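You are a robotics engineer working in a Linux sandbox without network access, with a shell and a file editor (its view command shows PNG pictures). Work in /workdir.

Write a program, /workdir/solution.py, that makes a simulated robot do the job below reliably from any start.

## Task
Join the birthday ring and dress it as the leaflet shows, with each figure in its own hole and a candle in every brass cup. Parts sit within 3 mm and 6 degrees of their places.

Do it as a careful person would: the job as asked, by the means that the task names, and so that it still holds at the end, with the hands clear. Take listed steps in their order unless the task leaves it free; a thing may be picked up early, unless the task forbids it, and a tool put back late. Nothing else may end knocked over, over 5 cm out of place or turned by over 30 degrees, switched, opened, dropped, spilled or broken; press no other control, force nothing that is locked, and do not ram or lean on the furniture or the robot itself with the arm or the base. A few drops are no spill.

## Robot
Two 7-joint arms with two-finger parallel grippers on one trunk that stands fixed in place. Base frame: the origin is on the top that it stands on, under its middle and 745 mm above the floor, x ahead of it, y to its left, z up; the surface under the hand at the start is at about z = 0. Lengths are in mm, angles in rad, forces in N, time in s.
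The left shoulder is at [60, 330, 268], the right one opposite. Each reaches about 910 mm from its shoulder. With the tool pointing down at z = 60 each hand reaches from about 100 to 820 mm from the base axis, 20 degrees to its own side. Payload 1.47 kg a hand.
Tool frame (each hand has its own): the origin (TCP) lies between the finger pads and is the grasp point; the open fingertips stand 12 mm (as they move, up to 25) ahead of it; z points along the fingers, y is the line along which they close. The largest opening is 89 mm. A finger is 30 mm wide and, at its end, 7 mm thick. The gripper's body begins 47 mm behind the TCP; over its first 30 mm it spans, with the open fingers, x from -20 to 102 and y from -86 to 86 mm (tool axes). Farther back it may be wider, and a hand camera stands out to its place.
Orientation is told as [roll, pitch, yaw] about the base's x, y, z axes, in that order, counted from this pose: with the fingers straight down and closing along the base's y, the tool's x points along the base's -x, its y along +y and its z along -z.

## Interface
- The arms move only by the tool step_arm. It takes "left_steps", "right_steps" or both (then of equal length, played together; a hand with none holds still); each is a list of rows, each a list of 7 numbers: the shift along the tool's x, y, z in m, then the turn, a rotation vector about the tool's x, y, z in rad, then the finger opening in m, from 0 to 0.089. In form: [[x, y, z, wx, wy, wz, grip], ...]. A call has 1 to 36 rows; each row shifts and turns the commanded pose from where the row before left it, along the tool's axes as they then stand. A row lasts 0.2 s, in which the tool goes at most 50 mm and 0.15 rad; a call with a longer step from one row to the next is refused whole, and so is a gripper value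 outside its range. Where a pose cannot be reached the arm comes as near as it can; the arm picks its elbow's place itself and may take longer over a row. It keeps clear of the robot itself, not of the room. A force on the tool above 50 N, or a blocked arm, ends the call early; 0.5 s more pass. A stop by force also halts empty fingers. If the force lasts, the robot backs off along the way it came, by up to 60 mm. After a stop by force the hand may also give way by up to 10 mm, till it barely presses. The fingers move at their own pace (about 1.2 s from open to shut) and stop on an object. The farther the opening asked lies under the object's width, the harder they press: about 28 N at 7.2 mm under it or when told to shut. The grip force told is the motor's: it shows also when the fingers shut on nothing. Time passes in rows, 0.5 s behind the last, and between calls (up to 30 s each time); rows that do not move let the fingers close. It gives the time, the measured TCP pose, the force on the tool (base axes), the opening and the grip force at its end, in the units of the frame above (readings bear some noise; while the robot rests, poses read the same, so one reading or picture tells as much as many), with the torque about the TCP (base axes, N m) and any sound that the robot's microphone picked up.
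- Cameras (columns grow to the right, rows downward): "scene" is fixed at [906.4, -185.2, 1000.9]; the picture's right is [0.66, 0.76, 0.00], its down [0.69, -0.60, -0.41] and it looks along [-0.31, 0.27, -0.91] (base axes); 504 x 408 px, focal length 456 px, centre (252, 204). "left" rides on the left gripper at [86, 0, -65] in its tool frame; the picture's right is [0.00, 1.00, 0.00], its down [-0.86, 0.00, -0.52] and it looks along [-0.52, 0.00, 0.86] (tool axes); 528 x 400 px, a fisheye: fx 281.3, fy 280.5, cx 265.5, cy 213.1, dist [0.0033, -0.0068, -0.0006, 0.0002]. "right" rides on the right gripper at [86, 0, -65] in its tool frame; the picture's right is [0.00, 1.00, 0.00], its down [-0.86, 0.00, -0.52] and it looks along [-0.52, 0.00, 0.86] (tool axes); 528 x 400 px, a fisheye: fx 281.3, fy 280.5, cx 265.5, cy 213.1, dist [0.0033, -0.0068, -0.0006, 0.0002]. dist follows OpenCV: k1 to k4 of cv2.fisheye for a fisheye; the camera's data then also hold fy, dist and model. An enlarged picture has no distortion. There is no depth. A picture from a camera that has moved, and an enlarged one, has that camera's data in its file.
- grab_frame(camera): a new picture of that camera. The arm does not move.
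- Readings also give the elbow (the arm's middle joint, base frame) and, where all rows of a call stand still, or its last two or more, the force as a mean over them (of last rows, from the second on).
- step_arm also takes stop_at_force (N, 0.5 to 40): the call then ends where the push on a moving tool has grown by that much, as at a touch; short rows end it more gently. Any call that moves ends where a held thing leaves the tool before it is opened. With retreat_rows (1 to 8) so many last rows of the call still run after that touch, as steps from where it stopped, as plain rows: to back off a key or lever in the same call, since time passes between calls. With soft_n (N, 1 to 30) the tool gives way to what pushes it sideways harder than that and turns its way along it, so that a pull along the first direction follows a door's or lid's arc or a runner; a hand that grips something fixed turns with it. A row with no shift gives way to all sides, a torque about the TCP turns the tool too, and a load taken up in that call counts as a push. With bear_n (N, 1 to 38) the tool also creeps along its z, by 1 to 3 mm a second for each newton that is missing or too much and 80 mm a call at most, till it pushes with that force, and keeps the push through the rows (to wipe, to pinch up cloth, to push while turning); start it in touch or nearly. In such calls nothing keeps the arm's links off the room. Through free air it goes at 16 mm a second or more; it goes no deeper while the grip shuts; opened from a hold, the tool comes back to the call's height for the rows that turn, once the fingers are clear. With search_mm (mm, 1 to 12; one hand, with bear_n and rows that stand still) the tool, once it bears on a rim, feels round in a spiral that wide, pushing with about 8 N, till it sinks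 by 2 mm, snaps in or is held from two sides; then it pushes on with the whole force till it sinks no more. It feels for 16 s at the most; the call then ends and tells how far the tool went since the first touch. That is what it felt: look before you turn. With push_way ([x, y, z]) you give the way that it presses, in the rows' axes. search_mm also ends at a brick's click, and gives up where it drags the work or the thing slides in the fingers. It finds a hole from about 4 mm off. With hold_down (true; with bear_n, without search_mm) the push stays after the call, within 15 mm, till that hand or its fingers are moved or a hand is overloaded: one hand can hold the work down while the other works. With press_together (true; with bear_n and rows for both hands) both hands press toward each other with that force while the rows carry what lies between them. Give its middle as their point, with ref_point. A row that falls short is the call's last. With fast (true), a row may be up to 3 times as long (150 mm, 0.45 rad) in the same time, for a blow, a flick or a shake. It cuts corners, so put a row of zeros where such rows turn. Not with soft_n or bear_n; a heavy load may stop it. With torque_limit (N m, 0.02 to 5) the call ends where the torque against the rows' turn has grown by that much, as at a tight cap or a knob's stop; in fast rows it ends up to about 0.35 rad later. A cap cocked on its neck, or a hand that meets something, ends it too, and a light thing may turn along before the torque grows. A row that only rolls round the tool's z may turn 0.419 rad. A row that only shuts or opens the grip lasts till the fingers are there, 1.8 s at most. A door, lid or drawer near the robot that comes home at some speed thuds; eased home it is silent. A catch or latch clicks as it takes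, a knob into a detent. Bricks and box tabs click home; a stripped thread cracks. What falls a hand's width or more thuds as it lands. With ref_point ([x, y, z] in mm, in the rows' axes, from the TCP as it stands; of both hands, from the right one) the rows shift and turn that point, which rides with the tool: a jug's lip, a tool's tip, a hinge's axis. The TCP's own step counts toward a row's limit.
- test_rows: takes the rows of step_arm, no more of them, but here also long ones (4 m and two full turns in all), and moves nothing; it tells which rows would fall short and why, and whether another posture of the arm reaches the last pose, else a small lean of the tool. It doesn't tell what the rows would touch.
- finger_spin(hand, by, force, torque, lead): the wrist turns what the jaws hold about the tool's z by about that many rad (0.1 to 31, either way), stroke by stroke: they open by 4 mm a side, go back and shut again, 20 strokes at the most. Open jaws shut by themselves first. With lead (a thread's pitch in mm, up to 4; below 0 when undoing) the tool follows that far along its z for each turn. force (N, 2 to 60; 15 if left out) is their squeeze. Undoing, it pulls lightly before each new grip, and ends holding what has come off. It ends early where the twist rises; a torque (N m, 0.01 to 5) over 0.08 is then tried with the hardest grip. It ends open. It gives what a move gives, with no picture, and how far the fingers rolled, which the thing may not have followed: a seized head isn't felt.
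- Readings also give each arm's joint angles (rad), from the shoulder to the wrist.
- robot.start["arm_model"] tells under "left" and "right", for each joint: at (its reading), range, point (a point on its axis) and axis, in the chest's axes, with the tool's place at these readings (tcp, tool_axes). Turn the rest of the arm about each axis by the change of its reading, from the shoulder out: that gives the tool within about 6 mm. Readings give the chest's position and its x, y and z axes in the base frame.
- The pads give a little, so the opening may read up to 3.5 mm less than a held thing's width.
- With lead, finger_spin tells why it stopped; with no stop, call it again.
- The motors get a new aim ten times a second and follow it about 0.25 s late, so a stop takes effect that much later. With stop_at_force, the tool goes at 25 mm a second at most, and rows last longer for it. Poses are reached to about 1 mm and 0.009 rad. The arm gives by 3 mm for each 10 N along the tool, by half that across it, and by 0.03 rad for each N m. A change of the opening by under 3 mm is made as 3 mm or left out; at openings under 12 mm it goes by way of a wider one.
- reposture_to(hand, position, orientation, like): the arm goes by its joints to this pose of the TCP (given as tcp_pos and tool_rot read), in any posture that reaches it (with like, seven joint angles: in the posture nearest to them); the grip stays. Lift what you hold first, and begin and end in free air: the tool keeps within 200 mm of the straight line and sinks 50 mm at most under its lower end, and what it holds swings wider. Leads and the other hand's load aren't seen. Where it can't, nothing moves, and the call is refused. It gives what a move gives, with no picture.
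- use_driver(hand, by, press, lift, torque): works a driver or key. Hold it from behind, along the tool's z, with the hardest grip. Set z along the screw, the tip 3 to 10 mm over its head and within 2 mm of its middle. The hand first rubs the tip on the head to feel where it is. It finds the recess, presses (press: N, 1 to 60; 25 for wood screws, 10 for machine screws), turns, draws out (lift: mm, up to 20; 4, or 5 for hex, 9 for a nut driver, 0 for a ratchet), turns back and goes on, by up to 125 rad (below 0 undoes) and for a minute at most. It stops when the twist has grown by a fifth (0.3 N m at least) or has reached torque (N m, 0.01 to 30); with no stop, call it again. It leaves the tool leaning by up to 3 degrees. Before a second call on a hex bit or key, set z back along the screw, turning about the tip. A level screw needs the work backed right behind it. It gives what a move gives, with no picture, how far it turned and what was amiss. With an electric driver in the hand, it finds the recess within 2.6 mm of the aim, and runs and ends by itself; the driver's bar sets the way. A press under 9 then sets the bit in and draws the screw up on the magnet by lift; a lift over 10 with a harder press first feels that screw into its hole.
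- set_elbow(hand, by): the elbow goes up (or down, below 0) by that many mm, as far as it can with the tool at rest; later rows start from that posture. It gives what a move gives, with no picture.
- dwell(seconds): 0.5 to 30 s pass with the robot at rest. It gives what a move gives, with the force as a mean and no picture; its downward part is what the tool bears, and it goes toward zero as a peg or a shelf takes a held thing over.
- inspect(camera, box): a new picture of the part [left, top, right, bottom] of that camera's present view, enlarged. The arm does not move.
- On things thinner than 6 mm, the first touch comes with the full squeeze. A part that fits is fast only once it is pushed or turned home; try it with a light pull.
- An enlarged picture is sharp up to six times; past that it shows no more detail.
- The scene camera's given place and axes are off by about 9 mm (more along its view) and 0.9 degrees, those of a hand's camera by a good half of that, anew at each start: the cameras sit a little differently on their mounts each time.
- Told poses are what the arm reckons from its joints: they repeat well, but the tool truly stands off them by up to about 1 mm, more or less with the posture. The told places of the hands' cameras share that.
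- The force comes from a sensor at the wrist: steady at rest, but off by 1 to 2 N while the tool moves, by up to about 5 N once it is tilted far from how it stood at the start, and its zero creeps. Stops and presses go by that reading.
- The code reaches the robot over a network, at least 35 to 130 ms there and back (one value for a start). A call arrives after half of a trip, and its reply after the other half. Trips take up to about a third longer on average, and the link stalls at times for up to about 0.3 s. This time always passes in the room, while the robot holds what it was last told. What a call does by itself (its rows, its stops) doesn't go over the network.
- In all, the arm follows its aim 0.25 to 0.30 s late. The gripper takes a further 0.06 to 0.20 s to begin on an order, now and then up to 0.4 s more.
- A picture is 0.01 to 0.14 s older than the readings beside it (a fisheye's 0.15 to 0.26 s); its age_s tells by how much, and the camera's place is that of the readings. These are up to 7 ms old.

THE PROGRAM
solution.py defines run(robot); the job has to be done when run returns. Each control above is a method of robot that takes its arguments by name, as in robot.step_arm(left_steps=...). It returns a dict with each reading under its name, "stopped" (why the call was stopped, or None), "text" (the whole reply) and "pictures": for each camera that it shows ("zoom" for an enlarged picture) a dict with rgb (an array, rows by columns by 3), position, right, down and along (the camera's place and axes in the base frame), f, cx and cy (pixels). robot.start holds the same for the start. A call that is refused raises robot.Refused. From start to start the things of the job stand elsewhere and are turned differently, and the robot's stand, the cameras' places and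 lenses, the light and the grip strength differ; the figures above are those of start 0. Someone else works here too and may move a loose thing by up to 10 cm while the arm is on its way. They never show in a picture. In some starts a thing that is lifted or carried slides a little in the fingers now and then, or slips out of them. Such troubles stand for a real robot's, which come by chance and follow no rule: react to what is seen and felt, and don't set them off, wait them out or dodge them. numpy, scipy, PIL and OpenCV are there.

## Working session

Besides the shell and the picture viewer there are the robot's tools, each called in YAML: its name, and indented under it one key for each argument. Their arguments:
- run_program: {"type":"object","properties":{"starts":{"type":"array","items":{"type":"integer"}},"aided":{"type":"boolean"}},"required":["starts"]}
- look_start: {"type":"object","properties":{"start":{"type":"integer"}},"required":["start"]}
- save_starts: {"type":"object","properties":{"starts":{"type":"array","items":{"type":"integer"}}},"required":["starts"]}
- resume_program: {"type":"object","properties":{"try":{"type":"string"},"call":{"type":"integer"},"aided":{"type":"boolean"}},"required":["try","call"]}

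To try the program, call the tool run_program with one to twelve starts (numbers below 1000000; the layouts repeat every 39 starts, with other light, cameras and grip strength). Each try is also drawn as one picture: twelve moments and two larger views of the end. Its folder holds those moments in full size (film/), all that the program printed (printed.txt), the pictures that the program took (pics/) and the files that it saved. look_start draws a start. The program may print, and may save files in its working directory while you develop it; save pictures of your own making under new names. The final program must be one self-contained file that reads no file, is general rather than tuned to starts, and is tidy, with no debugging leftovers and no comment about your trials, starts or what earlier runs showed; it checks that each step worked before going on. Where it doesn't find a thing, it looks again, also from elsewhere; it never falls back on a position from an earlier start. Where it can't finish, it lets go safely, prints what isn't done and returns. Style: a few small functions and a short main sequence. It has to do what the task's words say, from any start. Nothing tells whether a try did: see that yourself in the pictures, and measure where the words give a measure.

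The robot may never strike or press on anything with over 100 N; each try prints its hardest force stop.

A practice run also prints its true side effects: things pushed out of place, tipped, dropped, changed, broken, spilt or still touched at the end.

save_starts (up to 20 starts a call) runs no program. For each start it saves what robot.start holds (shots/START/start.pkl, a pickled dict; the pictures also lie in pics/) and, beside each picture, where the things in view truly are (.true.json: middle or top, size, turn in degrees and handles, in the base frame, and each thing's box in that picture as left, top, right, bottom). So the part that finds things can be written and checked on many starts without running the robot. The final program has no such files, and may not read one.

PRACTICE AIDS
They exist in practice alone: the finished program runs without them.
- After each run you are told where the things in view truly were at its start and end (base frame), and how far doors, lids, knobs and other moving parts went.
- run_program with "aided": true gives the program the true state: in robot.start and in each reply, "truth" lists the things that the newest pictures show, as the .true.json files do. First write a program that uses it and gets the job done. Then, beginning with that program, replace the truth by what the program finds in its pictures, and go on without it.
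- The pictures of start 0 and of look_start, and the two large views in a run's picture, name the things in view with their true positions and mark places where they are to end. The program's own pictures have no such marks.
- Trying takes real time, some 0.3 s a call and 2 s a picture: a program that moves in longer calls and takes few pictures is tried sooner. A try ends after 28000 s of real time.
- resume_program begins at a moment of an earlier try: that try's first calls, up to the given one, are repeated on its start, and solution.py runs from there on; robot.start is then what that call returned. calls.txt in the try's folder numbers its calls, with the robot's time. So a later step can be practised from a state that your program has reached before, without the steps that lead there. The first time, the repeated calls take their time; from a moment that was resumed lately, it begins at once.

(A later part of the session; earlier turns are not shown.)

```bash
cd /workdir && cat src/a_model.py src/b_hand.py
```

```text
"""Join the birthday ring and dress it as its leaflet shows.

The hand cameras fit models of the parts to their pictures; a height map made
from those fits keeps the hands clear. Lengths are in mm, poses are 4 x 4
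matrices in the base frame, and most helpers also take stacks of poses.
"""
from collections import namedtuple
from contextlib import suppress
from functools import cached_property, lru_cache
from itertools import pairwise, product

import cv2
import numpy as np
from numpy.linalg import inv, norm
from scipy.spatial import ConvexHull
from scipy.spatial.transform import Rotation

rng = np.random.default_rng(0)
UP = np.array([0., 0, 1])


class Setback(Exception):
    """A step did not go as it should have."""


# ---------------------------------------------------------------- geometry

def twist(vector):
    """The pose for a shift (first three numbers) and a rotation vector."""
    vector = np.asarray(vector, float)
    pose = np.zeros(vector.shape[:-1] + (4, 4))
    turns = Rotation.from_rotvec(vector[..., 3:].reshape(-1, 3)).as_matrix()
    pose[..., :3, :3] = turns.reshape(vector.shape[:-1] + (3, 3))
    pose[..., :3, 3] = vector[..., :3]
    pose[..., 3, 3] = 1
    return pose


def untwist(pose):
    turns = Rotation.from_matrix(pose[..., :3, :3].reshape(-1, 3, 3)).as_rotvec()
    return np.concatenate([pose[..., :3, 3], turns.reshape(pose.shape[:-2] + (3,))], -1)


def shift(x=0, y=0, z=0):
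    return twist(np.stack(np.broadcast_arrays(x, y, z, 0, 0, 0), -1))


def turn(x=0, y=0, z=0):
    """A turn about one axis, in degrees."""
    return twist(np.radians(np.stack(np.broadcast_arrays(0, 0, 0, x, y, z), -1)))


def apply(pose, points):
    return points @ pose[..., :3, :3].swapaxes(-1, -2) + pose[..., None, :3, 3]


def unit(vector):
    return vector / (norm(vector, axis=-1, keepdims=True) + 1e-9)


def swing(old, new):
    """The twist that turns one direction into another by the shortest way."""
    axis = np.cross(old, new)
    angle = np.arctan2(norm(axis, axis=-1), (old * new).sum(-1))
    return np.concatenate([0 * axis, unit(axis) * angle[..., None]], -1)


def tilt(pose):
    """Degrees between the pose's z axis and the vertical."""
    return np.degrees(np.arccos(np.clip(pose[..., 2, 2], -1, 1)))


def heading(pose):
    """Degrees by which the pose is turned about z."""
    return np.degrees(np.arctan2(-pose[..., 0, 1], pose[..., 1, 1]))


def grid(*axes):
    return np.array(list(product(*axes)), float)


def circle(radius, z, count=32):
    angle = np.arange(count) * 2 * np.pi / count
    return np.c_[radius * np.cos(angle), radius * np.sin(angle), np.full(count, z)]


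# ------------------------------------------------------------------ the kit

class Shape:
    """A body made of convex pieces, each a paint and its corner points.

    rims are the edges of its holes. Each of its holds is a frame, whose y axis
    is the line along which the fingers close, the width there and how much it is disliked.
    """

    def __init__(self, pieces, rims=(), holds=(), is_round=False):
        self.pieces, self.rims, self.holds, self.is_round = pieces, rims, holds, is_round
        self.corners = np.vstack([corners for _, corners in pieces])
        self.breaks = np.cumsum([len(corners) for _, corners in pieces])[:-1]
        self.middle = (self.corners.min(0) + self.corners.max(0)) / 2
        self.radius = norm(self.corners - self.middle, axis=1).max()
        painted = [piece for piece in pieces if piece[0] not in ("wood", "stem")]
        self.paints = {paint for paint, _ in painted}
        self.cloud = scatter([corners for _, corners in painted], 160 if self.radius < 100 else 2400)

    def moved(self, pose):
        return Shape([(paint, apply(pose, corners)) for paint, corners in self.pieces],
                     [apply(pose, rim) for rim in self.rims])

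    @cached_property
    def rests(self):
        """The poses in which it stays put on a level surface, the upright one first."""
        tipped = turn(y=np.arange(-1, 170 if self.is_round else 2)) @ shift(*-self.middle)
        heights = -apply(tipped, self.corners)[..., 2].min(1)
        return [shift(z=heights[i]) @ tipped[i] for i in range(1, len(tipped) - 1)
                if heights[i] == heights[max(i - 12, 0):i + 13].min()]


def scatter(pieces, count):
    """Points spread evenly over convex pieces, just under their surface."""
    hulls = [ConvexHull(corners) for corners in pieces]
    faces = np.vstack([hull.points[hull.simplices] - .7 * hull.equations[:, None, :3] for hull in hulls])
    areas = norm(np.cross(faces[:, 1] - faces[:, 0], faces[:, 2] - faces[:, 0]), axis=1)
    chosen = np.searchsorted(areas.cumsum(), (np.arange(count) + .5) * areas.sum() / count)
    return np.einsum("nk,nkd->nd", rng.dirichlet([1] * 3, count), faces[chosen])


def turned(holds, *sections, rims=()):
    """A round part from (height, width, dislike) holds and (paint, height, radius, height, radius, ...) sections."""
    pieces = [(paint, np.vstack([circle(r, z) for z, r in np.reshape(profile, (-1, 2))]))
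              for paint, *profile in sections]
    return Shape(pieces, rims, [(shift(z=z), *hold) for z, *hold in holds], is_round=True)


def quarter(paint):
    """A ring quarter; its origin is under the middle of its arc, x points outward."""
    def spot(radius, angle, along=0):
        return apply(turn(z=angle), np.array([[radius, along, 0.]]))[0, :2] - [RING_RADIUS, 0]

    def prism(outline, chamfer=1.2):
        return np.array([[*corner, z] for corner in outline for z in (chamfer, 20 - chamfer)])

    angles = np.linspace(-33, 45, 14)
    pieces = [np.vstack([prism([spot(r, t) for r in (58, 100) for t in (a, (a + b) / 2, b)]),
                         prism([spot(r, t) for r in (59.2, 98.8) for t in (a, min(b, 44))], 0)])
              for a, b in zip(angles, angles[1:])]
    inner, outer = spot(69.1, -45, 12.3), spot(88.9, -45, 12.3)
    pieces += [prism([spot(73, 45), spot(85, 45), spot(88.4, 45, 12), spot(69.6, 45, 12)]),
               prism([spot(58, -45), spot(72.8, -45), inner, spot(58, -33)]),
               prism([spot(85.2, -45), outer] + [spot(100, t) for t in (-45, -41, -37, -33)]),
               prism([spot(58, -33), inner, outer, spot(100, -33)])]
    rims = [apply(around(angle), circle(8.25, 18.8, 24)) for angle in (-22.5, 22.5)]
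    holds = [(around(angle) @ shift(-1, 0, 12) @ turn(z=side), 44, abs(angle) / 40 + hides_socket)
             for angle in (0, -12, 12) for side, hides_socket in ((90, 0), (-90, 1))]
    return Shape([(paint, corners) for corners in pieces], rims, holds)


def around(angle, slack=0):
    """From a quarter's origin, so many degrees on round the ring; slack in the joints widens the ring."""
    return shift(-RING_RADIUS - slack) @ turn(z=angle) @ shift(RING_RADIUS + slack)


RING_RADIUS, SLACK, SITE = 79, .3, 110
BOARD_TOP, RACK_TOP, TALLEST = 9, 23, 88
LEAFLET_LEAN = turn(y=-27)
PEG = (0, 7, 1, 8, 12, 8)
SHAPES = {
    "board": Shape([("grey", grid((-155, 155), (-370, 370), (0, BOARD_TOP)))]
                   + [("wood", grid((x - half, x + half), (129, 321), (BOARD_TOP, RACK_TOP)))
                      for x, half in ((-105, 14), (-15, 16), (75, 16))]),
    "leaflet": Shape([("paper", apply(LEAFLET_LEAN, grid((-2, 0), (y, y + 70), (low, high))))
                      for y in range(-210, 210, 70) for low, high in pairwise(np.linspace(0, 297 ** .6, 12) ** (1 / .6))]),
    **{paint: quarter(paint) for paint in ("green", "yellow", "red", "blue")},
    "toadstool": turned([(43, 37, 0)], ("wood", *PEG), ("stem", 12, 11.2, 15, 11, 38, 8.6),
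                        ("red", 38, 18.4, 43.5, 18.8, 48.5, 16.8, 53.6, 12.7, 56.6, 5.8, 58, 1)),
    "fir": turned([(17, 33.3, 0), (36.3, 27.4, .7), (52.5, 19.4, 2)],
                  ("wood", *PEG), ("green", 12, 16.6, 20.8, 16.7, 35, 9),
                  ("green", 34.6, 13.7, 38, 13.7, 51.5, 6.5), ("green", 51.2, 9.7, 53.8, 9.7, 70, 1)),
    "gnome": turned([(22, 25, 0), (49, 22.4, 2)], ("wood", *PEG), ("blue", 12, 12.6, 25.8, 12.6, 39, 7.3),
                    ("wood", 39, 7.4, 42.3, 10, 49, 10), ("blue", 49, 11.2, 72, .8)),
    "acorn": turned([(40, 30, 0)], ("wood", *PEG), ("brown", 12, 10, 18, 13.3, 37, 14.1),
                    ("brown", 36.3, 15.2, 43.1, 15.2, 49, 11, 51.5, 2), ("brown", 51, 2.2, 59, 1.9)),
    "cup": turned([(22, 19.5, 0), (14, 29.5, 2)], ("brass", *PEG), ("brass", 12, 12.7, 14.3, 14.9),
                  ("brass", 14.5, 9.5, 28.5, 9.8), rims=[circle(7.7, 28.5, 24)]),
    "candle": turned([(56, 12, 0)], ("wax", 0, 6.2, 70.5, 6.25, 79, 1)),
}
QUARTERS = ("green", "yellow", "red", "blue")
FIGURES = ("toadstool", "fir", "acorn", "gnome")

# The leaflet's steps in their order: what goes where, counted from which quarter.
Place = namedtuple("Place", "kind quarter offset")
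PLACES = ([Place(kind, quarter, around(90, SLACK)) for quarter, kind in zip(QUARTERS, QUARTERS[1:])]
          + [Place("cup", quarter, around(-22.5) @ shift(z=8)) for quarter in QUARTERS]
          + [Place(kind, quarter, around(22.5) @ shift(z=8)) for quarter, kind in zip(QUARTERS, FIGURES)]
          + [Place("candle", quarter, around(-22.5) @ shift(z=22)) for quarter in QUARTERS])


class Thing:
    """A thing on the table. It has no pose while it is missing or in a hand."""

    def __init__(self, kind, shape=None):
        self.kind, self.shape = kind, shape or SHAPES[kind]
        self.pose = self.place = self.held_at = None
        self.detours = 0

    @property
    def middle(self):
        return apply(self.pose, self.shape.middle[None])[0]

    @property
    def points(self):
        return apply(self.pose, self.shape.corners)


# ------------------------------------------------------- the hand and the arm

DOWN = turn(y=180)
CAMERA = shift(86.3, 0, -64.8) @ turn(y=-31.13) @ turn(z=90)
OPEN = 89
HOME = np.array([.5, .1, -.9, 1.65, .07, 1.4, -.4])


def fingertip(gap):
    """How far the fingertips stand ahead of the TCP at this opening."""
    return 25 - (gap / 2 - 7) ** 2 / 108


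def finger_boxes(gap):
    """Pads, backs and links of both fingers, as x, y and z ranges in the tool frame."""
    sizes = [(16, 7, 0, 40), (8, 14, 8, 46), (14, 20, 38, 56), (9, 35, 50, 68), (9, 48, 60, 90)]
    tip = fingertip(gap)
    return [((-half, half), sorted((side * gap / 2, side * (gap / 2 + thick))), (tip - back, tip - front))
            for half, thick, front, back in sizes for side in (-1, 1)]


BODY_BOXES = [((-25, 25), (-52, 52), (-85, -47)), ((-38, 38), (-52, 52), (-150, -85)),
              ((-38, 38), (-38, 38), (-290, -150)), ((-56, -33), (-17, 17), (-122, -82)),
              ((73, 103), (-14, 14), (-86, -55)), ((37, 90), (-10, 10), (-130, -75))]


@lru_cache(None)
def hand_points(gap, margin):
    """Points on the hand's surface, grown by a margin (by half of it at the fingertips)."""
    points = []
    for box, extra in [(box, 0) for box in finger_boxes(gap)] + [(box, 3) for box in BODY_BOXES]:
        low, high = np.transpose(box) + [[-margin - extra], [margin + extra]]
        high[2] = min(high[2], fingertip(gap) + margin / 2)
        step = 6 if high[2] > 0 else 18 if high[2] < -120 else 11
        block = grid(*[np.linspace(a, b, int((b - a) / step) + 2) for a, b in zip(low, high)])
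        points.append(block[((block == low) | (block == high)).any(1)])
    return np.vstack(points)


class Heights:
    """The height of whatever stands on the table, in cells of 1 mm."""
    CORNER = np.array([-100, -800])

    def __init__(self, things, floor=0):
        self.top = np.full((1600, 1100), floor, np.float32)
        pieces = [apply(thing.pose, corners) for thing in things for _, corners in thing.shape.pieces]
        for corners in sorted(pieces, key=lambda corners: corners[:, 2].max()):
            outline = cv2.convexHull(np.rint(corners[:, :2] - self.CORNER).astype(np.int32))
            cv2.fillConvexPoly(self.top, outline, max(corners[:, 2].max(), floor))
        self.top = cv2.dilate(self.top, np.ones((3, 3), np.uint8))

    def cells(self, points):
        cell = np.rint(points[..., :2] - self.CORNER).astype(int)
        return cell[..., 1].clip(0, 1599), cell[..., 0].clip(0, 1099)

    def under(self, points):
        return self.top[self.cells(points)]

    def room(self, points):
        """How far the bare board, or the bare table, stretches around each point."""
        bare = (self.top == cv2.erode(self.top, None)) & (self.top < BOARD_TOP + 1)
        return cv2.distanceTransform(np.uint8(bare), cv2.DIST_L2, 3)[self.cells(points)]

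    def clearance(self, points):
        """The least height of each set of points over what stands under them."""
        return (points[..., 2] - self.under(points)).min(-1)


def sweep(start, goals, long_way, steps):
    """Straight paths to the goals, on which the tool rolls the short or the long way round."""
    share = np.linspace(0, 1, steps + 1)[:, None, None]
    swings = swing(start[:3, 2], goals[:, :3, 2])
    rolls = heading(inv(twist(swings) @ start) @ goals)
    rolls -= long_way * np.copysign(360, rolls)
    paths = twist(share * swings) @ start @ turn(z=share[..., 0] * rolls)
    paths[..., :3, 3] = start[:3, 3] + share * (goals[:, :3, 3] - start[:3, 3])
    return paths


class Arm:
    """One arm: its readings, its kinematics and its moves."""

    def __init__(self, robot, side):
        self.robot, self.side = robot, side
        self.reading = robot.start
        self.lens = robot.start["pictures"][side]
        self.mount = np.eye(4)
        self.grey = None
        self.grip = OPEN
        self.load = None
        model = robot.start["arm_model"][side]
        chest = np.array(robot.start["chest position"])
        self.zero, self.limits = np.array(model["at"]), np.array(model["range"])
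        self.pivots, self.axes = np.array(model["point"]) + chest, unit(np.array(model["axis"]))
        self.tool = shift(*(model["tcp"] + chest))
        self.tool[:3, :3] = Rotation.from_matrix(np.transpose(model["tool_axes"])).as_matrix()
        self.home = self.chain(HOME[None])[0][0]

    def read(self, name):
        return np.array(self.reading[f"{self.side}_{name}"])

    @property
    def joints(self):
        return self.read("joint angles")

    @property
    def pose(self):
        turned_by = Rotation.from_euler("xyz", self.read("tool_rot")).as_rotvec()
        return twist([*self.read("tcp_pos"), *turned_by]) @ DOWN

    def chain(self, joints):
        """Tool poses, joint places and joint axes for rows of joint angles."""
        links = twist(np.pad((joints - self.zero)[..., None] * self.axes, ((0, 0), (0, 0), (3, 0))))
        links[..., :3, 3] = self.pivots - np.einsum("njab,jb->nja", links[..., :3, :3], self.pivots)
        for i in range(1, 7):
            links[:, i] = links[:, i - 1] @ links[:, i]
        pivots = np.einsum("njab,jb->nja", links[..., :3, :3], self.pivots) + links[..., :3, 3]
        return links[:, 6] @ self.tool, pivots, np.einsum("njab,jb->nja", links[..., :3, :3], self.axes)

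    def follow(self, paths, joints, margin=0):
        """Foresee how the joints follow the paths: their effort (inf if they can't) and their places."""
        joints = np.tile(joints, (paths.shape[1], 1))
        effort, places = np.zeros(len(joints)), []
        low, high = (self.limits + [.06, -.06]).T
        low[[0, 3]] = -.2, .45  # keeps the shoulder's housing off the leaflet, and the elbow bent
        for poses in [*paths, paths[-1]]:
            tool, pivots, axes = self.chain(joints)
            error = np.c_[(poses - tool)[:, :3, 3] / 300, untwist(poses @ inv(tool))[:, 3:]]
            jacobian = np.concatenate([np.cross(axes, tool[:, None, :3, 3] - pivots) / 300, axes], 2)
            square = jacobian.swapaxes(1, 2) @ jacobian + 1e-4 * np.eye(6)
            step = (jacobian @ np.linalg.solve(square, error[..., None]))[..., 0].clip(-.5, .5)
            joints = joints + step
            beyond = (joints < low) & (step < 0) | (joints > high) & (step > 0)
            stuck = (beyond & (abs(step) > .01)).any(1) | (np.linalg.det(square) < .15)
            effort += np.where(stuck, np.inf, abs(step).max(1))
            places.append(pivots)
        cramped = ((joints < low + margin) | (joints > high - margin)).any(1)
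        return np.where(cramped | (norm(error, axis=1) > .03), np.inf, effort), np.array(places)

    def efforts(self, goals, heights, joints):
        """The effort to get from these joint angles to each goal, the short way round and the long way."""
        paths = sweep(self.chain(joints[None])[0][0], np.r_[goals, goals], np.repeat([0, 1], len(goals)), 24)
        effort, places = self.follow(paths, joints, margin=.2 if self.load else .3)
        return np.where(heights.clearance(link_points(places[-1])) < 0, np.inf, effort).reshape(2, -1)

    def may_reach(self, goals):
        """Whether the goals, and the room for hovering over them, lie in the arm's own part of the room."""
        wrists = apply(goals, np.array([[0, 0, -247.]]))[..., 0, :] - self.pivots[0]
        above = wrists + np.maximum(160 - goals[..., 2, 3:], 0) * UP
        inward = -np.sign(self.pivots[0, 1]) * np.array([wrists[..., 1], goals[..., 1, 3] - self.pivots[0, 1]])
        excess = [norm(above, axis=-1) - 705, 230 - norm(wrists[..., :2], axis=-1), inward.max(0) - 580]
        return np.max(excess, 0) < (10 if self.load else 0)

    def bulk(self):
        """Points a little outside the hand and its load, in the tool frame."""
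        points = [hand_points(int(max(self.read("finger_gap"), self.grip)), 10)]
        if self.load:
            held = apply(self.load.held_at, self.load.shape.corners)
            points += [held + 10 * step for step in np.r_[np.eye(3), -np.eye(3)]]
        return np.vstack(points)

    def note(self, reading):
        """Take in the reply to a move and make sure of the load; tells why the move stopped, if it did."""
        gap, self.reading = self.read("finger_gap"), reading
        dropped = "left the tool" in str(reading["stopped"]) or self.read("finger_gap") < 3
        if self.load and (dropped or self.read("finger_gap") < gap - 4):
            kind, self.load = self.load.kind, None if dropped else self.load
            raise Setback(f"the {kind} has slipped")
        return reading["stopped"]

    def step(self, rows, **guard):
        return self.note(self.robot.step_arm(**{f"{self.side}_steps": rows}, **guard))

    def move(self, way, pace=40, **guard):
        """Go through the poses in straight lines, `pace` mm a row; tells why it stopped, if it did."""
        aims = []
        for here, there in zip([self.pose, *way], way):
            change = untwist(inv(here) @ there)
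            count = int(max(norm(change[:3]) / pace, norm(change[3:]) / .125)) + 1
            aims += list(here @ twist(np.linspace(0, 1, count + 1)[1:, None] * change))
        for first in range(0, len(aims), 36):
            poses = np.array([self.pose, *aims[first:first + 36]])
            steps = untwist(inv(poses[:-1]) @ poses[1:]) * [.001, .001, .001, 1, 1, 1]
            stopped = self.step([[*step, self.grip / 1000] for step in steps.tolist()], **guard)
            miss = untwist(inv(self.pose) @ poses[-1])
            if stopped or norm(miss[:3]) > 6 or norm(miss[3:]) > .024:
                return stopped or "it fell short"
        return None

    def hold_still(self):
        self.step([[0, 0, 0, 0, 0, 0, self.grip / 1000]])

    def set_grip(self, gap):
        self.grip = float(min(gap, OPEN))
        self.hold_still()

    def route(self, goal, heights, margin):
        """A way up as far as needed to pass over everything, across, and down to the goal, if the joints can follow one."""
        start = self.pose
        paths = sweep(start, np.array([goal, goal]), np.arange(2), 96)
        links = link_points(self.follow(paths, self.joints)[1][1:].reshape(-1, 7, 3))
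        lack = np.maximum(10 - heights.clearance(apply(paths, self.bulk())), -heights.clearance(links).reshape(-1, 2))
        paths[..., 2, 3] = np.maximum(paths[..., 2, 3], (paths[..., 2, 3] + lack).max(0))
        whole = np.r_[np.linspace(start, paths[0], 5), paths[::2], np.linspace(paths[-1], goal, 5)]
        efforts = self.follow(whole, self.joints, margin)[0]
        if efforts.min() == np.inf:
            return None
        path = paths[:, efforts.argmin()]
        rows = (norm(untwist(inv(path[0]) @ path[1]).reshape(2, 3), axis=1) / [40, .12]).max() * 96
        rise, *across = path[np.rint(np.linspace(0, 96, int(rows) + 2)).astype(int)]
        return [rise] * (1 + (rise[2, 3] > start[2, 3] + 5)) + across + [across[-1], goal]

    def travel(self, goal, heights):
        """Go to the goal, by way of home if the joints would end near their limits otherwise."""
        way = self.route(goal, heights, margin=.12)
        if not way:
            self.rest(heights)
            way = self.route(goal, heights, margin=0)
        stopped = self.move(way, pace=43) if way else "there is no way"
        if stopped:
            raise Setback(f"the {self.side} hand did not get there: {stopped}")

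    def rest(self, heights):
        """Go home by the joints, in short stages; rise first where a stage would pass too low."""
        for _ in range(12):
            joints = self.joints
            if norm((self.pose - self.home)[:3, 3]) < 30 and abs(HOME - joints).max() < .3:
                return
            stages = np.ceil(abs((HOME - joints) / [.8, .8, .8, .8, .8, .8, 2]).max())
            way = np.linspace(joints, joints + (HOME - joints) / stages, 12)
            path = self.chain(way)[0]
            lack = 10 - heights.clearance(apply(path, self.bulk())).min()
            if lack > 0:
                self.move([shift(z=lack + 15) @ self.pose])
                continue
            angles = Rotation.from_matrix((path[-1] @ DOWN)[:3, :3]).as_euler("xyz")
            try:
                self.note(self.robot.reposture_to(hand=self.side, position=path[-1, :3, 3].tolist(),
                                                  orientation=angles.tolist(), like=way[-1].tolist()))
            except self.robot.Refused:
                self.move(path)


def link_points(pivots):
    """Points on the underside of upper arm, forearm and wrist."""
    share = np.linspace(0, 1, 9)[:, None]
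    lines = [pivots[:, None, a] * (1 - share) + pivots[:, None, b] * share for a, b in ((1, 3), (3, 5))]
    underside = np.r_[circle(55, -10, 8), circle(35, -48, 6), [[0, 0, -58]]]
    return (np.concatenate(lines, 1)[:, 2:, None] + underside).reshape(len(pivots), -1, 3)
```

```bash
cd /workdir && cat src/c_see.py src/d_find.py
```

```text
# ------------------------------------------------------------------ pictures

# A colour is log(R / G), log(G * G / (R * B)) and log brightness, less the board's grey.
# Each paint has one or more shades, each with its mean and its spread.
SHADES = [
    ("grey", (0, 0, -.02), (.03, .03, .2)),
    ("paper", (.11, -.06, .36), (.03, .03, .16)),
    ("wood", (.33, -.04, -.4), (.07, .04, .46)),
    ("wood", (.25, -.02, .15), (.03, .03, .15)),
    ("wood", (.21, -.03, .32), (.03, .03, .15)),
    ("wax", (.26, .13, -.22), (.07, .09, .3)),
    ("wax", (.16, .13, .2), (.03, .04, .17)),
    ("green", (-.63, 1.3, -1.44), (.1, .17, .37)),
    ("green", (-.41, 1.03, -.31), (.07, .16, .24)),
    ("blue", (-.54, -.2, -1.14), (.1, .07, .34)),
    ("blue", (-.34, -.21, -.4), (.14, .05, .31)),
    ("red", (1.42, -1.36, -1.19), (.15, .15, .53)),
    ("red", (1.05, -1.03, -.4), (.12, .12, .22)),
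    ("yellow", (.29, .89, -.95), (.05, .21, .41)),
    ("yellow", (.18, .51, .19), (.04, .14, .19)),
    ("brass", (.52, .58, -1.15), (.1, .15, .34)),
    ("brass", (.33, .36, -.37), (.09, .12, .39)),
    ("brass", (.2, .38, .15), (.04, .08, .3)),
    ("brown", (.59, -.11, -1.44), (.08, .09, .28)),
    ("brown", (.38, -.18, -.82), (.06, .04, .25)),
    ("black", (.16, -.08, -1.85), (.08, .07, .33)),
]
PALETTE_LOW, PALETTE_STEP, PALETTE_SIZE = np.float32([-1.1, -2, -2.7]), np.float32([.02, .02, .12]), (160, 200, 30)


@lru_cache(None)
def palette():
    """For each paint, a table of how likely each colour is to be that paint."""
    colours, odds = PALETTE_LOW + PALETTE_STEP * np.indices(PALETTE_SIZE, np.float32).reshape(3, -1).T, {}
    for paint, mean, spread in SHADES:
        distance = (((colours - np.float32(mean)) / np.float32(spread)) ** 2).sum(1)
        odds[paint] = odds.get(paint, 0) + (1 + distance / 8) ** -5.5 / np.float32(np.prod(spread))
    total = sum(odds.values()) + np.float32(1e-3)
    return {paint: share / total for paint, share in odds.items()}


def project(lens, camera, points):
    """Pixels of points, for a pinhole or a fisheye camera."""
    local = (points - camera[:3, 3]) @ camera[:3, :3]
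    if "dist" in lens:
        off_axis = np.hypot(local[..., 0], local[..., 1]) + 1e-9
        angle = np.arctan2(off_axis, local[..., 2])
        scale = angle * (1 + angle ** 2 * np.polyval(lens["dist"][::-1], angle ** 2)) / off_axis
    else:
        scale = 1 / np.maximum(local[..., 2], 10)
    return local[..., :2] * scale[..., None] * [lens["f"], lens.get("fy", lens["f"])] + [lens["cx"] - .5, lens["cy"] - .5]


def sample(image, pixels, outside=0.):
    """The image at rows and columns of pixel places."""
    return cv2.remap(image, pixels.astype(np.float32), None, cv2.INTER_LINEAR, borderValue=[outside] * 3)


def fill(size, outlines, values, ground=0):
    """An image of the convex hulls of pixel sets, each filled with its value, the highest on top."""
    image = np.full(size, ground, np.float32)
    for i in np.argsort(values):
        cv2.fillConvexPoly(image, cv2.convexHull(np.int32(16 * outlines[i] + .5)), float(values[i]), shift=4)
    return image


def log_colour(rgb, haze):
    red, green, blue = np.log(cv2.GaussianBlur(np.float32(rgb), (0, 0), .7) + haze).transpose(2, 0, 1)
    return np.dstack([red - green, 2 * green - red - blue, (red + green + blue) / 3])


class View:
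    """A picture from a hand camera."""

    def __init__(self, picture, arm):
        self.lens, self.arm = picture, arm
        self.told = shift(*picture["position"])
        self.told[:3, :3] = Rotation.from_matrix(np.c_[picture["right"], picture["down"], picture["along"]]).as_matrix()
        self.tool, self.gap, self.load = arm.pose, arm.read("finger_gap"), arm.load
        self.colour, self.tone = log_colour(picture["rgb"], 8), log_colour(picture["rgb"], 60)
        self.size = self.colour.shape[:2]

    @property
    def camera(self):
        return self.told @ self.arm.mount

    @cached_property
    def shades(self):
        """Each pixel's place in the palette."""
        cells = (self.colour - self.arm.grey - PALETTE_LOW) / PALETTE_STEP
        return np.ravel_multi_index(np.int32(cells + .5).transpose(2, 0, 1), PALETTE_SIZE, mode="clip")

    def pixels(self, points):
        return project(self.lens, self.camera, points)

    def shows(self, point):
        pixel = self.pixels(point)
        return (pixel > 5).all() and (pixel < np.array(self.size[::-1]) - 5).all()

    def scale(self, point):
        """Pixels to the mm at this point."""
        return self.lens["f"] / norm(self.camera[:3, 3] - point, axis=-1)

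    def pieces(self, shape, pose):
        return np.split(self.pixels(apply(pose, shape.corners)), shape.breaks)


class Sight:
    """What one view shows of a thing, with the fingers and the other things allowed for."""
    UNSEEN = .4

    def __init__(self, view, thing, others):
        self.view, self.shape = view, thing.shape
        outlines, tops = [], []
        for other in others:
            for (paint, corners), outline in zip(other.shape.pieces, view.pieces(other.shape, other.pose)):
                outlines.append(outline)
                tops.append(999 if paint in self.shape.paints else (corners @ other.pose[2, :3]).max() + other.pose[2, 3])
        if thing is not view.load:
            outlines += [view.pixels(apply(view.tool, grid(*box))) for box in finger_boxes(view.gap) + BODY_BOXES[:1]]
            outlines += view.pieces(view.load.shape, view.tool @ view.load.held_at) if view.load else []
        self.cover = fill(view.size, outlines, tops + [999] * (len(outlines) - len(tops)), ground=-99)
        self.paint = sum(palette()[paint][view.shades] for paint in self.shape.paints)
        hidden = np.float32(self.UNSEEN) * (self.cover > RACK_TOP + 1)
        self.evidence = np.where(self.cover > 900, hidden, np.maximum(self.paint, hidden))

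    def backing(self, poses):
        """For each pose, how much of its own paint the thing would cover, less how much of others."""
        points = apply(poses, self.shape.cloud)
        pixels, scales = self.view.pixels(points), self.view.scale(points)
        gains = sample(self.evidence, pixels, self.UNSEEN) - self.UNSEEN
        if not self.shape.is_round:
            return (gains * scales ** 2).mean(1)
        spread = (pixels - pixels.mean(1, keepdims=True)) / scales[..., None]
        return gains.mean(1) * np.sqrt(abs(np.linalg.det(spread.swapaxes(1, 2) @ spread)))

    def outline(self, pose, spacing):
        """Points on the thing's visible edges, the way outward there, and the paint they bound (or "hole")."""
        shape, view = self.shape, self.view
        pieces = view.pieces(shape, pose)
        loops = [(paint, corners[cv2.convexHull(np.float32(pixels), returnPoints=False)[:, 0]])
                 for (paint, corners), pixels in zip(shape.pieces, pieces)]
        if unit((view.camera - pose)[:3, 3]) @ pose[:3, 2] > .4:
            loops += [("hole", rim[::-1]) for rim in shape.rims]
        starts = apply(pose, np.vstack([loop for _, loop in loops]))
        ends = apply(pose, np.vstack([np.r_[loop[1:], loop[:1]] for _, loop in loops]))
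        lengths = norm(ends - starts, axis=1) + 1e-9
        marks = np.arange(0, lengths.sum() - 1e-6, spacing)
        edge = np.searchsorted(lengths.cumsum(), marks)
        points = ends[edge] + (starts - ends)[edge] * ((lengths.cumsum()[edge] - marks) / lengths[edge])[:, None]
        outward = unit(view.pixels(ends) - view.pixels(starts))[edge] @ [[0, -1], [1, 0]]
        beside = view.pixels(points) + np.array([-2, 2.2])[:, None, None] * outward
        inside = sample(fill(view.size, pieces, [1] * len(pieces)), beside)[1] > .5
        paints = np.repeat([paint for paint, _ in loops], [len(loop) for _, loop in loops])[edge]
        keep = (sample(self.cover, beside, 999).max(0) < points[:, 2] + 1.5) & ((paints == "hole") | ~inside)
        return points[keep], outward[keep], paints[keep]

    def edges(self, pose, reach):
        """Match the outline to edges within `reach` mm: points, normals, pixels found and their weights."""
        scale = self.view.scale(apply(pose, self.shape.middle[None])[0])
        points, outward, paints = self.outline(pose, max(self.shape.radius / 40, 1.5 / scale))
        if len(points) < 8:
            return None
        pixels, reach = self.view.pixels(points), max(reach * scale, 1.5)
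        offsets = np.arange(-np.ceil(reach) - 1.5, np.ceil(reach) + 1.6, .5)
        lines = pixels[:, None] + offsets[:, None] * outward[:, None]
        tone, paint = sample(self.view.tone, lines), sample(self.paint, lines - outward[:, None])
        rise = (tone[:, 4:] - tone[:, :-4]) * [1, .7, .5]
        painted, on_rim = np.isin(paints, list(self.shape.paints)), paints == "hole"
        strength = norm(rise, axis=2) * np.where(painted[:, None], .4 + .6 * paint[:, :-4], 1)
        strength[on_rim] = np.maximum(rise[on_rim, :, 2], 0)
        offsets, rows = offsets[2:-2], np.arange(len(points))
        best = (strength * np.exp(-.5 * (offsets / reach) ** 2)).argmax(1).clip(1, len(offsets) - 2)
        before, peak, after = strength[rows, best - 1], strength[rows, best], strength[rows, best + 1]
        found = offsets[best] + (.25 * (before - after) / np.minimum(before - 2 * peak + after, -1e-6)).clip(-.5, .5)
        return points, outward / scale, pixels + found[:, None] * outward, (peak / .05).clip(0, 1) ** 2


def fit(sights, pose, frame, leeway, reaches=(4, 3, 2, 1.3, .8), mount_leeway=()):
    """Move the pose till its outlines lie on the edges in the pictures; gives it and how well they do.

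    leeway is how freely it may shift and turn in `frame`. With mount_leeway the
    camera's seat on its hand is fitted, too.
    """
    arm, leeway = sights[0].view.arm, np.r_[leeway, mount_leeway]
    mount, change, fitted, support = arm.mount, np.zeros(len(leeway)), pose, 0

    def misses(change, matches):
        moved = frame @ twist(change[:6]) @ inv(frame) @ pose @ inv(fitted)
        if mount_leeway:
            arm.mount = mount @ twist(change[6:])
        return np.concatenate([((view.pixels(apply(moved, points)) - found) * normals).sum(1)
                               for view, (points, normals, found, _) in matches])

    for reach in reaches:
        matches = [(sight.view, match) for sight in sights if (match := sight.edges(fitted, reach))]
        if not matches:
            return pose, 0
        weights, miss = np.concatenate([match[3] for _, match in matches]), misses(change, matches)
        slope = np.array([(misses(change + nudge, matches) - miss) * 1e4 for nudge in np.eye(len(change)) * 1e-4])
        step = np.zeros(len(change))
        for _ in range(3):
            weighted = slope * weights / (1 + ((miss + step @ slope) * 3 / reach) ** 2)
            step = -np.linalg.solve(weighted @ slope.T + np.diag(leeway ** -2.), weighted @ miss + change / leeway ** 2)
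        change = change + step
        blur = np.concatenate([np.hypot(.35, .6 * norm(match[1], axis=1)) for _, match in matches])
        support = np.mean(weights * np.exp(-.5 * (misses(change, matches) / blur) ** 2))
        fitted = frame @ twist(change[:6]) @ inv(frame) @ pose
    return fitted, support


def plausible(shape, poses):
    """Whether a thing in these poses is neither sunk into the table nor afloat."""
    lowest = (poses[..., 2, :3] @ shape.corners.T).min(-1) + poses[..., 2, 3]
    return (lowest > -5) & (lowest < 50)


def climb(sights, poses, leeway):
    """Jog the most promising poses till their paint is best backed; the best come first."""
    def backing(poses):
        return np.where(plausible(sights[0].shape, poses), sum(sight.backing(poses) for sight in sights), -1e9)

    poses = poses[np.argsort(-backing(poses))[:30]]
    for size in np.geomspace(1, .15, 16):
        frames = centred(sights[0].shape, poses)
        jogs = twist(rng.normal(size=(8, len(poses), 6)) * leeway * size)
        tries = np.r_[poses[None], frames @ jogs @ inv(frames) @ poses]
        scores = backing(tries.reshape(-1, 4, 4)).reshape(9, -1)
        poses = tries[scores.argmax(0), np.arange(len(poses))]
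    return poses[np.argsort(-scores.max(0))]


# ------------------------------------------------------------ finding things

FLAT = np.array([1, 1, 1e-3, 1e-5, 1e-5, .02])
LIKELY, GOOD, SURE = .35, .55, .68


def centred(shape, poses):
    """Upright frames at the middles of a shape in these poses."""
    return shift(*np.moveaxis(apply(poses, shape.middle[None])[..., 0, :], -1, 0))


def quality(sights, pose, support):
    """How sure it is that the thing is there: its edges fit and its paint shows; 0 to 1."""
    shown = [0] * 10
    for sight in sights:
        points = apply(pose, sight.shape.cloud)
        pixels = sight.view.pixels(points)[None]
        shown += list(sample(sight.paint, pixels)[sample(sight.cover, pixels, 999) < points[:, 2]])
    return np.sqrt(support * min(1.3 * np.mean(shown), 1))


def refine(sights, pose):
    """Fit a part freely, but take it as standing straight where it nearly does."""
    shape = sights[0].shape
    sights = [sight for sight in sights if sight.view.shows(centred(shape, pose)[:3, 3])]
    if not sights:
        return pose, 0
    pose, support = fit(sights, pose, centred(shape, pose), [3, 3, 3, .15, .15, .15], (5, 4, 3, 2, 1.3, .8))
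    if tilt(pose) < 100 / shape.radius:
        frame = centred(shape, pose)
        straight = frame @ twist(swing(pose[:3, 2], UP)) @ inv(frame) @ pose
        straight, as_good = fit(sights, straight, frame, [2, 2, 2, 1e-5, 1e-5, .05], (1.3, .8))
        if as_good > .95 * support:
            pose, support = straight, as_good
    return pose, quality(sights, pose, support) * plausible(shape, pose) * (.8 if tilt(pose) > 150 else 1)


def search_near(sights, spot, spread):
    """The best fit of a part about this spot, however it may stand or lie."""
    shape, count = sights[0].shape, 1200
    sights = [sight for sight in sights if sight.view.shows(spot)]
    if len(sights) < 2:
        return None, 0
    guesses = []
    for steepest, turning in ((0, [0, 0, 1]), (135 if shape.is_round else 30, [1, 1, 1])):
        around_z, lean, spin = rng.uniform(0, [360, steepest, 360], (count, 3)).T
        poses = (shift(*rng.normal(spot, spread, (count, 3)).T) @ turn(z=around_z) @ turn(y=lean) @ turn(z=spin)
                 @ shift(*-rng.choice(shape.cloud, count).T))
        for pose in climb(sights, poses, np.r_[5, 5, 5, np.multiply(turning, 8 / shape.radius)]):
            axes = [2] if shape.is_round else [0, 2]
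            if len(guesses) < 2 + steepest / 30 and all(norm((pose - old)[:3, axes]) > .3 for old in guesses):
                guesses.append(pose)
    best = surest(refine(sights, pose) for pose in guesses)
    middle = best[0] @ shift(*shape.middle)
    jogs = [turn(x=180), *twist(rng.normal(size=(3, 6)) * [2, 2, 2, .1, .1, .1])]
    return surest([best] + [refine(sights, middle @ jog @ shift(*-shape.middle)) for jog in jogs])


def surest(finds):
    return max(finds, key=lambda found: found[1])


def search(sights, board, leaflet):
    """Fits of a part at the likeliest spots all over the table, the surest first."""
    def printed(points):
        x, y, _ = apply(inv(leaflet @ LEAFLET_LEAN), points).T
        return (x < 5) & (abs(y) < 210)

    spots = apply(board, grid(range(-300, 260, 5), range(-520, 520, 5), (13, 26, 48)))
    evidence = sum(sample(cv2.blur(sight.evidence, (5, 5)), sight.view.pixels(spots).reshape(112, -1, 2),
                          Sight.UNSEEN) for sight in sights).ravel() * ~printed(spots)
    finds = []
    for _ in range(7):
        spot = spots[evidence.argmax()]
        evidence[norm((spots - spot)[:, :2], axis=1) < 25] = 0
        nearest = sorted((sight for sight in sights if sight.view.shows(spot)), key=lambda sight: -sight.view.scale(spot))
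        pose, sureness = search_near(nearest[:5], spot, 4)
        if sureness > LIKELY and not printed(apply(pose, sights[0].shape.middle[None])):
            finds.append((pose, sureness))
            if sureness > SURE:
                break
    return sorted(finds, key=lambda found: -found[1])


def search_flat(sights, poses):
    """The best fit of something large that stands flat on the table."""
    pose = climb(sights, poses, 2 * FLAT * [8, 8, 1, 1, 1, 1])[0]
    pose, support = fit(sights, pose, centred(sights[0].shape, pose), 10 * FLAT, (16, 16, 10, 10, 6, 4, 3))
    if quality(sights, pose, support) < .2:
        raise Setback("the board, the leaflet or the ring cannot be made out")
    return pose
```

```bash
cd /workdir && cat src/e_table.py
```

```text
# ----------------------------------------------------------------- the table

def viewpoint(arm, target, distance, earlier, heights):
    """A pose from which the arm's camera sees the target from a new side, if there is one."""
    yaw, lean, off = grid(np.arange(0, 360, 30) + rng.uniform(0, 30), (-20, 0, 20), (8, 18, 28)).T
    poses = (shift(*target) @ turn(z=yaw) @ turn(y=-lean) @ DOWN @ shift(*-CAMERA[:3, 3])
             @ turn(y=-off) @ shift(z=-distance) @ turn(y=off))
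    rays = unit((poses @ CAMERA)[:, :3, 3] - target)
    hidden = heights.clearance(target + rays[:, None] * np.linspace(50, distance, 30)[:, None]) < 0
    cost = abs(lean) / 40 + 3 * np.maximum(.75 - rays[:, 2], 0) + 3 * hidden
    for view in earlier:
        apart = np.degrees(np.arccos((rays @ unit(view.camera[:3, 3] - target)).clip(-1, 1)))
        cost += np.maximum(50 - apart, 0) / 8
    points = apply(poses, hand_points(int(arm.grip), 10))
    free = arm.may_reach(poses) & (heights.clearance(points) > 10) & (points[..., 2].min(1) > 90)
    return easiest(arm, poses, np.where(free, cost, np.inf), heights, strain=.3)[1]


def easiest(arm, poses, costs, heights, strain=.1):
    """The cost and the pose that is cheapest once the way there is counted in; no pose if none can be reached."""
    able = np.isfinite(costs) & arm.may_reach(poses)
    if not able.any():
        return np.inf, None
    direct, from_home = (arm.efforts(poses[able], heights, joints).min(0) for joints in (arm.joints, HOME))
    costs = costs[able] + strain * np.minimum(direct, from_home + 6)
    return costs.min(), poses[able][costs.argmin()] if costs.min() < np.inf else None


def snap(arm, target=None, radius=None):
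    """A picture from the arm's camera; with a radius, an enlarged one of what lies about the target."""
    if not radius:
        return View(arm.robot.grab_frame(camera=arm.side)["pictures"][arm.side], arm)
    arm.hold_still()
    camera, size = arm.pose @ CAMERA, np.array(arm.lens["rgb"].shape[1::-1])
    half = arm.lens["f"] * np.arctan(radius / norm(target - camera[:3, 3]))
    middle = project(arm.lens, camera, target).clip(0, size)
    box = np.r_[(middle - half).clip(0), (middle + half).clip(0, size)]
    return View(arm.robot.inspect(camera=arm.side, box=box.astype(int).tolist())["pictures"]["zoom"], arm)


class Table:
    """Where everything stands, and the looking that keeps this up to date."""

    def __init__(self, robot):
        self.arms = [Arm(robot, side) for side in ("left", "right")]
        self.board, self.leaflet = Thing("board"), Thing("leaflet")
        self.parts = [Thing(kind) for kind in (*QUARTERS, *FIGURES, *["cup"] * 4, *["candle"] * 4)]
        self.quarters = dict(zip(QUARTERS, self.parts))
        self.green = self.quarters["green"]
        self.green.place = Place("green", "green", np.eye(4))
        self.calibrated, self.setbacks = False, 0

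    def known(self, *without):
        things = [self.board, self.leaflet, *self.parts]
        return [thing for thing in things if thing.pose is not None and thing not in without]

    def loose(self, *without):
        return [part for part in self.known(self.board, self.leaflet, *without) if not part.place]

    def joined(self):
        return [quarter for quarter in self.quarters.values() if quarter.place]

    def unfilled(self):
        return [place for place in PLACES if not any(part.place is place for part in self.parts)]

    def centre(self):
        return (self.green.pose @ shift(-RING_RADIUS, 0, 20))[:3, 3]

    def goal(self, place):
        """Where a part belongs. A quarter aims to close the ring; one between two others shares any misfit."""
        before = self.quarters[place.quarter].pose
        if place.kind not in QUARTERS:
            return before @ place.offset
        count = QUARTERS.index(place.kind) + 1
        after = self.quarters[QUARTERS[count % 4]]
        start = before @ around(45, SLACK)
        end = (after.pose if after.place else self.green.pose @ around(90 * count, SLACK)) @ around(-45, SLACK)
        along = np.degrees(np.arctan2(end[1, 3] - start[1, 3], end[0, 3] - start[0, 3]))
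        first, last = (shift(*joint[:3, 3]) @ turn(z=along - 90 + angle) @ around(-angle, SLACK)
                       for joint, angle in ((start, -45), (end, 45)))
        return (first + last) / 2 if after.place else first

    def fills(self, part, pose, place):
        """Whether the part, in this pose, sits in that place."""
        if part.kind != place.kind or not self.quarters[place.quarter].place:
            return False
        off, middle = inv(self.goal(place)) @ pose, part.shape.middle[None]
        straight = tilt(off) < 6 if part.shape.is_round else tilt(off) < 3 and abs(heading(off)) < 6
        return straight and norm(apply(off, middle) - middle) < 3

    def heights(self, *without, floor=0):
        return Heights(self.known(*without), 270 if self.leaflet.pose is None else floor)

    def sights(self, views, thing, *without):
        return [Sight(view, thing, self.known(thing, *without)) for view in views]

    def rest(self, *arms):
        for arm in arms:
            arm.rest(self.heights(floor=TALLEST))

    def go(self, arm, pose):
        """Send an arm to a pose, with the other one out of its way. An empty hand keeps high."""
        self.rest(*[other for other in self.arms if other is not arm])
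        arm.travel(pose, self.heights(floor=0 if arm.load else TALLEST))

    def look(self, target, distance, count, radius=None, arms=None):
        """Pictures of the target from several sides, by the nearer arm as far as it can."""
        views, heights = [], self.heights()
        for arm in arms or sorted(self.arms, key=lambda arm: norm(arm.home[:3, 3] - target)):
            while len(views) < count and (pose := viewpoint(arm, target, distance, views, heights)) is not None:
                self.go(arm, pose)
                views.append(snap(arm, target, radius))
        if not views:
            raise Setback("no camera gets a view of the spot")
        return views

    def calibrate(self):
        """Find each camera's true seat by looking at the green quarter."""
        self.find_large_things()
        for arm in self.arms:
            views = [view for distance in (280, 190)
                     for view in self.look(self.green.middle, distance, 2, 90, [arm])]
            self.green.pose, support = fit(self.sights(views, self.green), self.green.pose, self.green.pose, 9 * FLAT,
                                           (14, 14, 10, 8, 6, 4, 3, 2, 1, 1, .7, .7), (6, 6, 10, .012, .012, .012))
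            if support < SURE:
                arm.mount = np.eye(4)
                raise Setback(f"the {arm.side} camera cannot make out the green quarter")
        self.calibrated = True

    def find_large_things(self):
        """Find the board, the leaflet and the ring from high above."""
        views = []
        self.rest(*self.arms)
        for arm in self.arms:
            self.go(arm, shift(rng.uniform(590, 620), .25 * arm.home[1, 3], 340) @ turn(z=180) @ DOWN)
            views.append(snap(arm))
            if not self.calibrated:
                ahead = views[-1].pixels(grid(range(400, 650, 10), range(-300, 250, 10), [BOARD_TOP]))
                arm.grey = np.median(sample(views[-1].colour, ahead[None])[0], 0)
        x, y = grid(range(340, 740, 20), range(-300, 300, 20)).T
        self.board.pose = search_flat([Sight(view, self.board, []) for view in views], shift(x, y))
        x, y, yaw = grid(range(-360, -140, 20), range(-240, 240, 20), (-20, -10, 0, 10, 20)).T
        self.leaflet.pose = search_flat([Sight(view, self.leaflet, []) for view in views],
                                        self.board.pose @ shift(x, y) @ turn(z=yaw))
        if self.green.pose is None:
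            self.green.pose = self.board.pose @ shift(z=BOARD_TOP)
        span, frame = 180 // len(self.joined()), shift(*self.centre())
        x, y, yaw = grid(range(-135, 136, 15), range(-135, 136, 15), range(-span, span, 15)).T
        self.shift_ring(search_flat(self.ring_sights(views, *self.parts),
                                    frame @ shift(x, y) @ turn(z=yaw) @ inv(frame) @ self.green.pose))

    def survey(self):
        """Look over the whole table, follow what has moved and find what is missing."""
        self.find_large_things()
        views = []
        for y in (-330, -110, 110, 330):
            views += self.look(apply(self.board.pose, rng.normal([[-10, y, 20]], [30, 20, 0]))[0], 300, 3)
        for part in self.loose():
            pose, sureness = refine(self.sights(views, part), part.pose)
            part.pose = pose if sureness > GOOD else None
        for part in self.parts:
            if part.pose is None:
                self.find(part, views)

    def find(self, part, views):
        for part.pose, sureness in search(self.sights(views, part), self.board.pose, self.leaflet.pose):
            if sureness > SURE or self.locate(part):
                return
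        part.pose = None

    def locate(self, part):
        """Look closely at where a part is thought to be; note what place it fills and tell whether it is there."""
        views = self.look(part.middle, 200, 3, part.shape.radius + 45)
        sights = self.sights(views, part)
        pose, sureness = surest([refine(sights, part.pose), search_near(sights, part.middle, 6)])
        part.pose = part.place = None
        if sureness > GOOD:
            part.pose = pose
            part.place = next((place for place in self.unfilled() if self.fills(part, pose, place)), None)
        for other in self.parts:
            if other.place and not self.quarters[other.place.quarter].place:
                other.place = None
        return sureness > GOOD

    def ring_sights(self, views, *without):
        """Sights of all the joined quarters, each as a part of the green one."""
        members = {quarter: Thing(quarter.kind, quarter.shape.moved(inv(self.green.pose) @ quarter.pose))
                   for quarter in self.joined()}
        return [Sight(view, member, self.known(quarter, *without))
                for quarter, member in members.items() for view in views]

    def shift_ring(self, green_pose):
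        change = green_pose @ inv(self.green.pose)
        for part in self.parts:
            if part.place:
                part.pose = change @ part.pose

    def follow_ring(self, views):
        """The ring lies loose, so every use of it begins with fitting it anew."""
        sights = self.ring_sights(views)
        pose, support = fit(sights, self.green.pose, shift(*self.centre()), 3 * FLAT + [0, 0, .3, 0, 0, 0],
                            (8, 5, 3, 2, 1.3, .8))
        if quality(sights, pose, support) < GOOD:
            raise Setback("the ring is not where it was")
        self.shift_ring(pose)

    def check_ring(self):
        """Measure each joint of the ring, and look whether all that has been put in place is there."""
        views = self.look(self.centre(), 250, 3, 125)
        self.follow_ring(views)
        for quarter in self.joined():
            quarter.pose = fit(self.sights(views, quarter), quarter.pose, quarter.pose, FLAT, (3, 2, 1.3, .8))[0]
        placed = [part for part in self.parts[1:] if part.place]
        with_candle = [part.place.quarter for part in placed if part.kind == "candle"]
        for part in placed:
            if part.place and not (part.kind == "cup" and part.place.quarter in with_candle):
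                part.pose = self.goal(part.place) if part.shape.is_round else part.pose
                pose, sureness = refine(self.sights(views, part), part.pose)
                if not (sureness > GOOD and self.fills(part, pose, part.place) or self.locate(part)):
                    raise Setback(f"a {part.kind} is gone from its place")

    def berths(self, part, rest, near):
        """Poses for a part on this side of the table, with room around it; a lying one points to the table's middle."""
        heights, count = self.heights(part), 3000
        x, y, yaw = rng.uniform([-140, -250, 0], [140, 450, 360], (count, 3)).T * [[1], [np.copysign(1, near[1])], [1]]
        yaw = np.copysign(90, -y) if part.shape.is_round and tilt(rest) > 1 else yaw
        spin = rng.choice([0, 180 * part.shape.is_round], count)
        poses = shift(self.board.pose[0, 3] + x, y) @ turn(z=yaw) @ rest @ turn(z=spin)
        poses[:, 2, 3] += heights.under(poses[:, :3, 3])
        points = apply(poses, np.r_[part.shape.corners[::6], part.shape.cloud[::3]])
        from_ring = norm((points - self.centre())[..., :2], axis=2).min(1)
        from_edge = ([self.board.pose[0, 3] + 160, 530] - abs(points[..., :2])).min((1, 2))
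        room = np.min([heights.room(points).min(1), from_ring - SITE, from_edge], 0)
        hand_room = heights.room(apply(poses, grid([0], [0], (90, 150)))).min(1)
        way = from_ring + norm(poses[:, :3, 3] - near, axis=1) / 2
        faults = way / 10 - np.minimum(room, 45) - np.minimum(hand_room, 45) + rng.uniform(0, 30, count)
        return poses[room > 8][np.argsort(faults[room > 8])[:80]]
```

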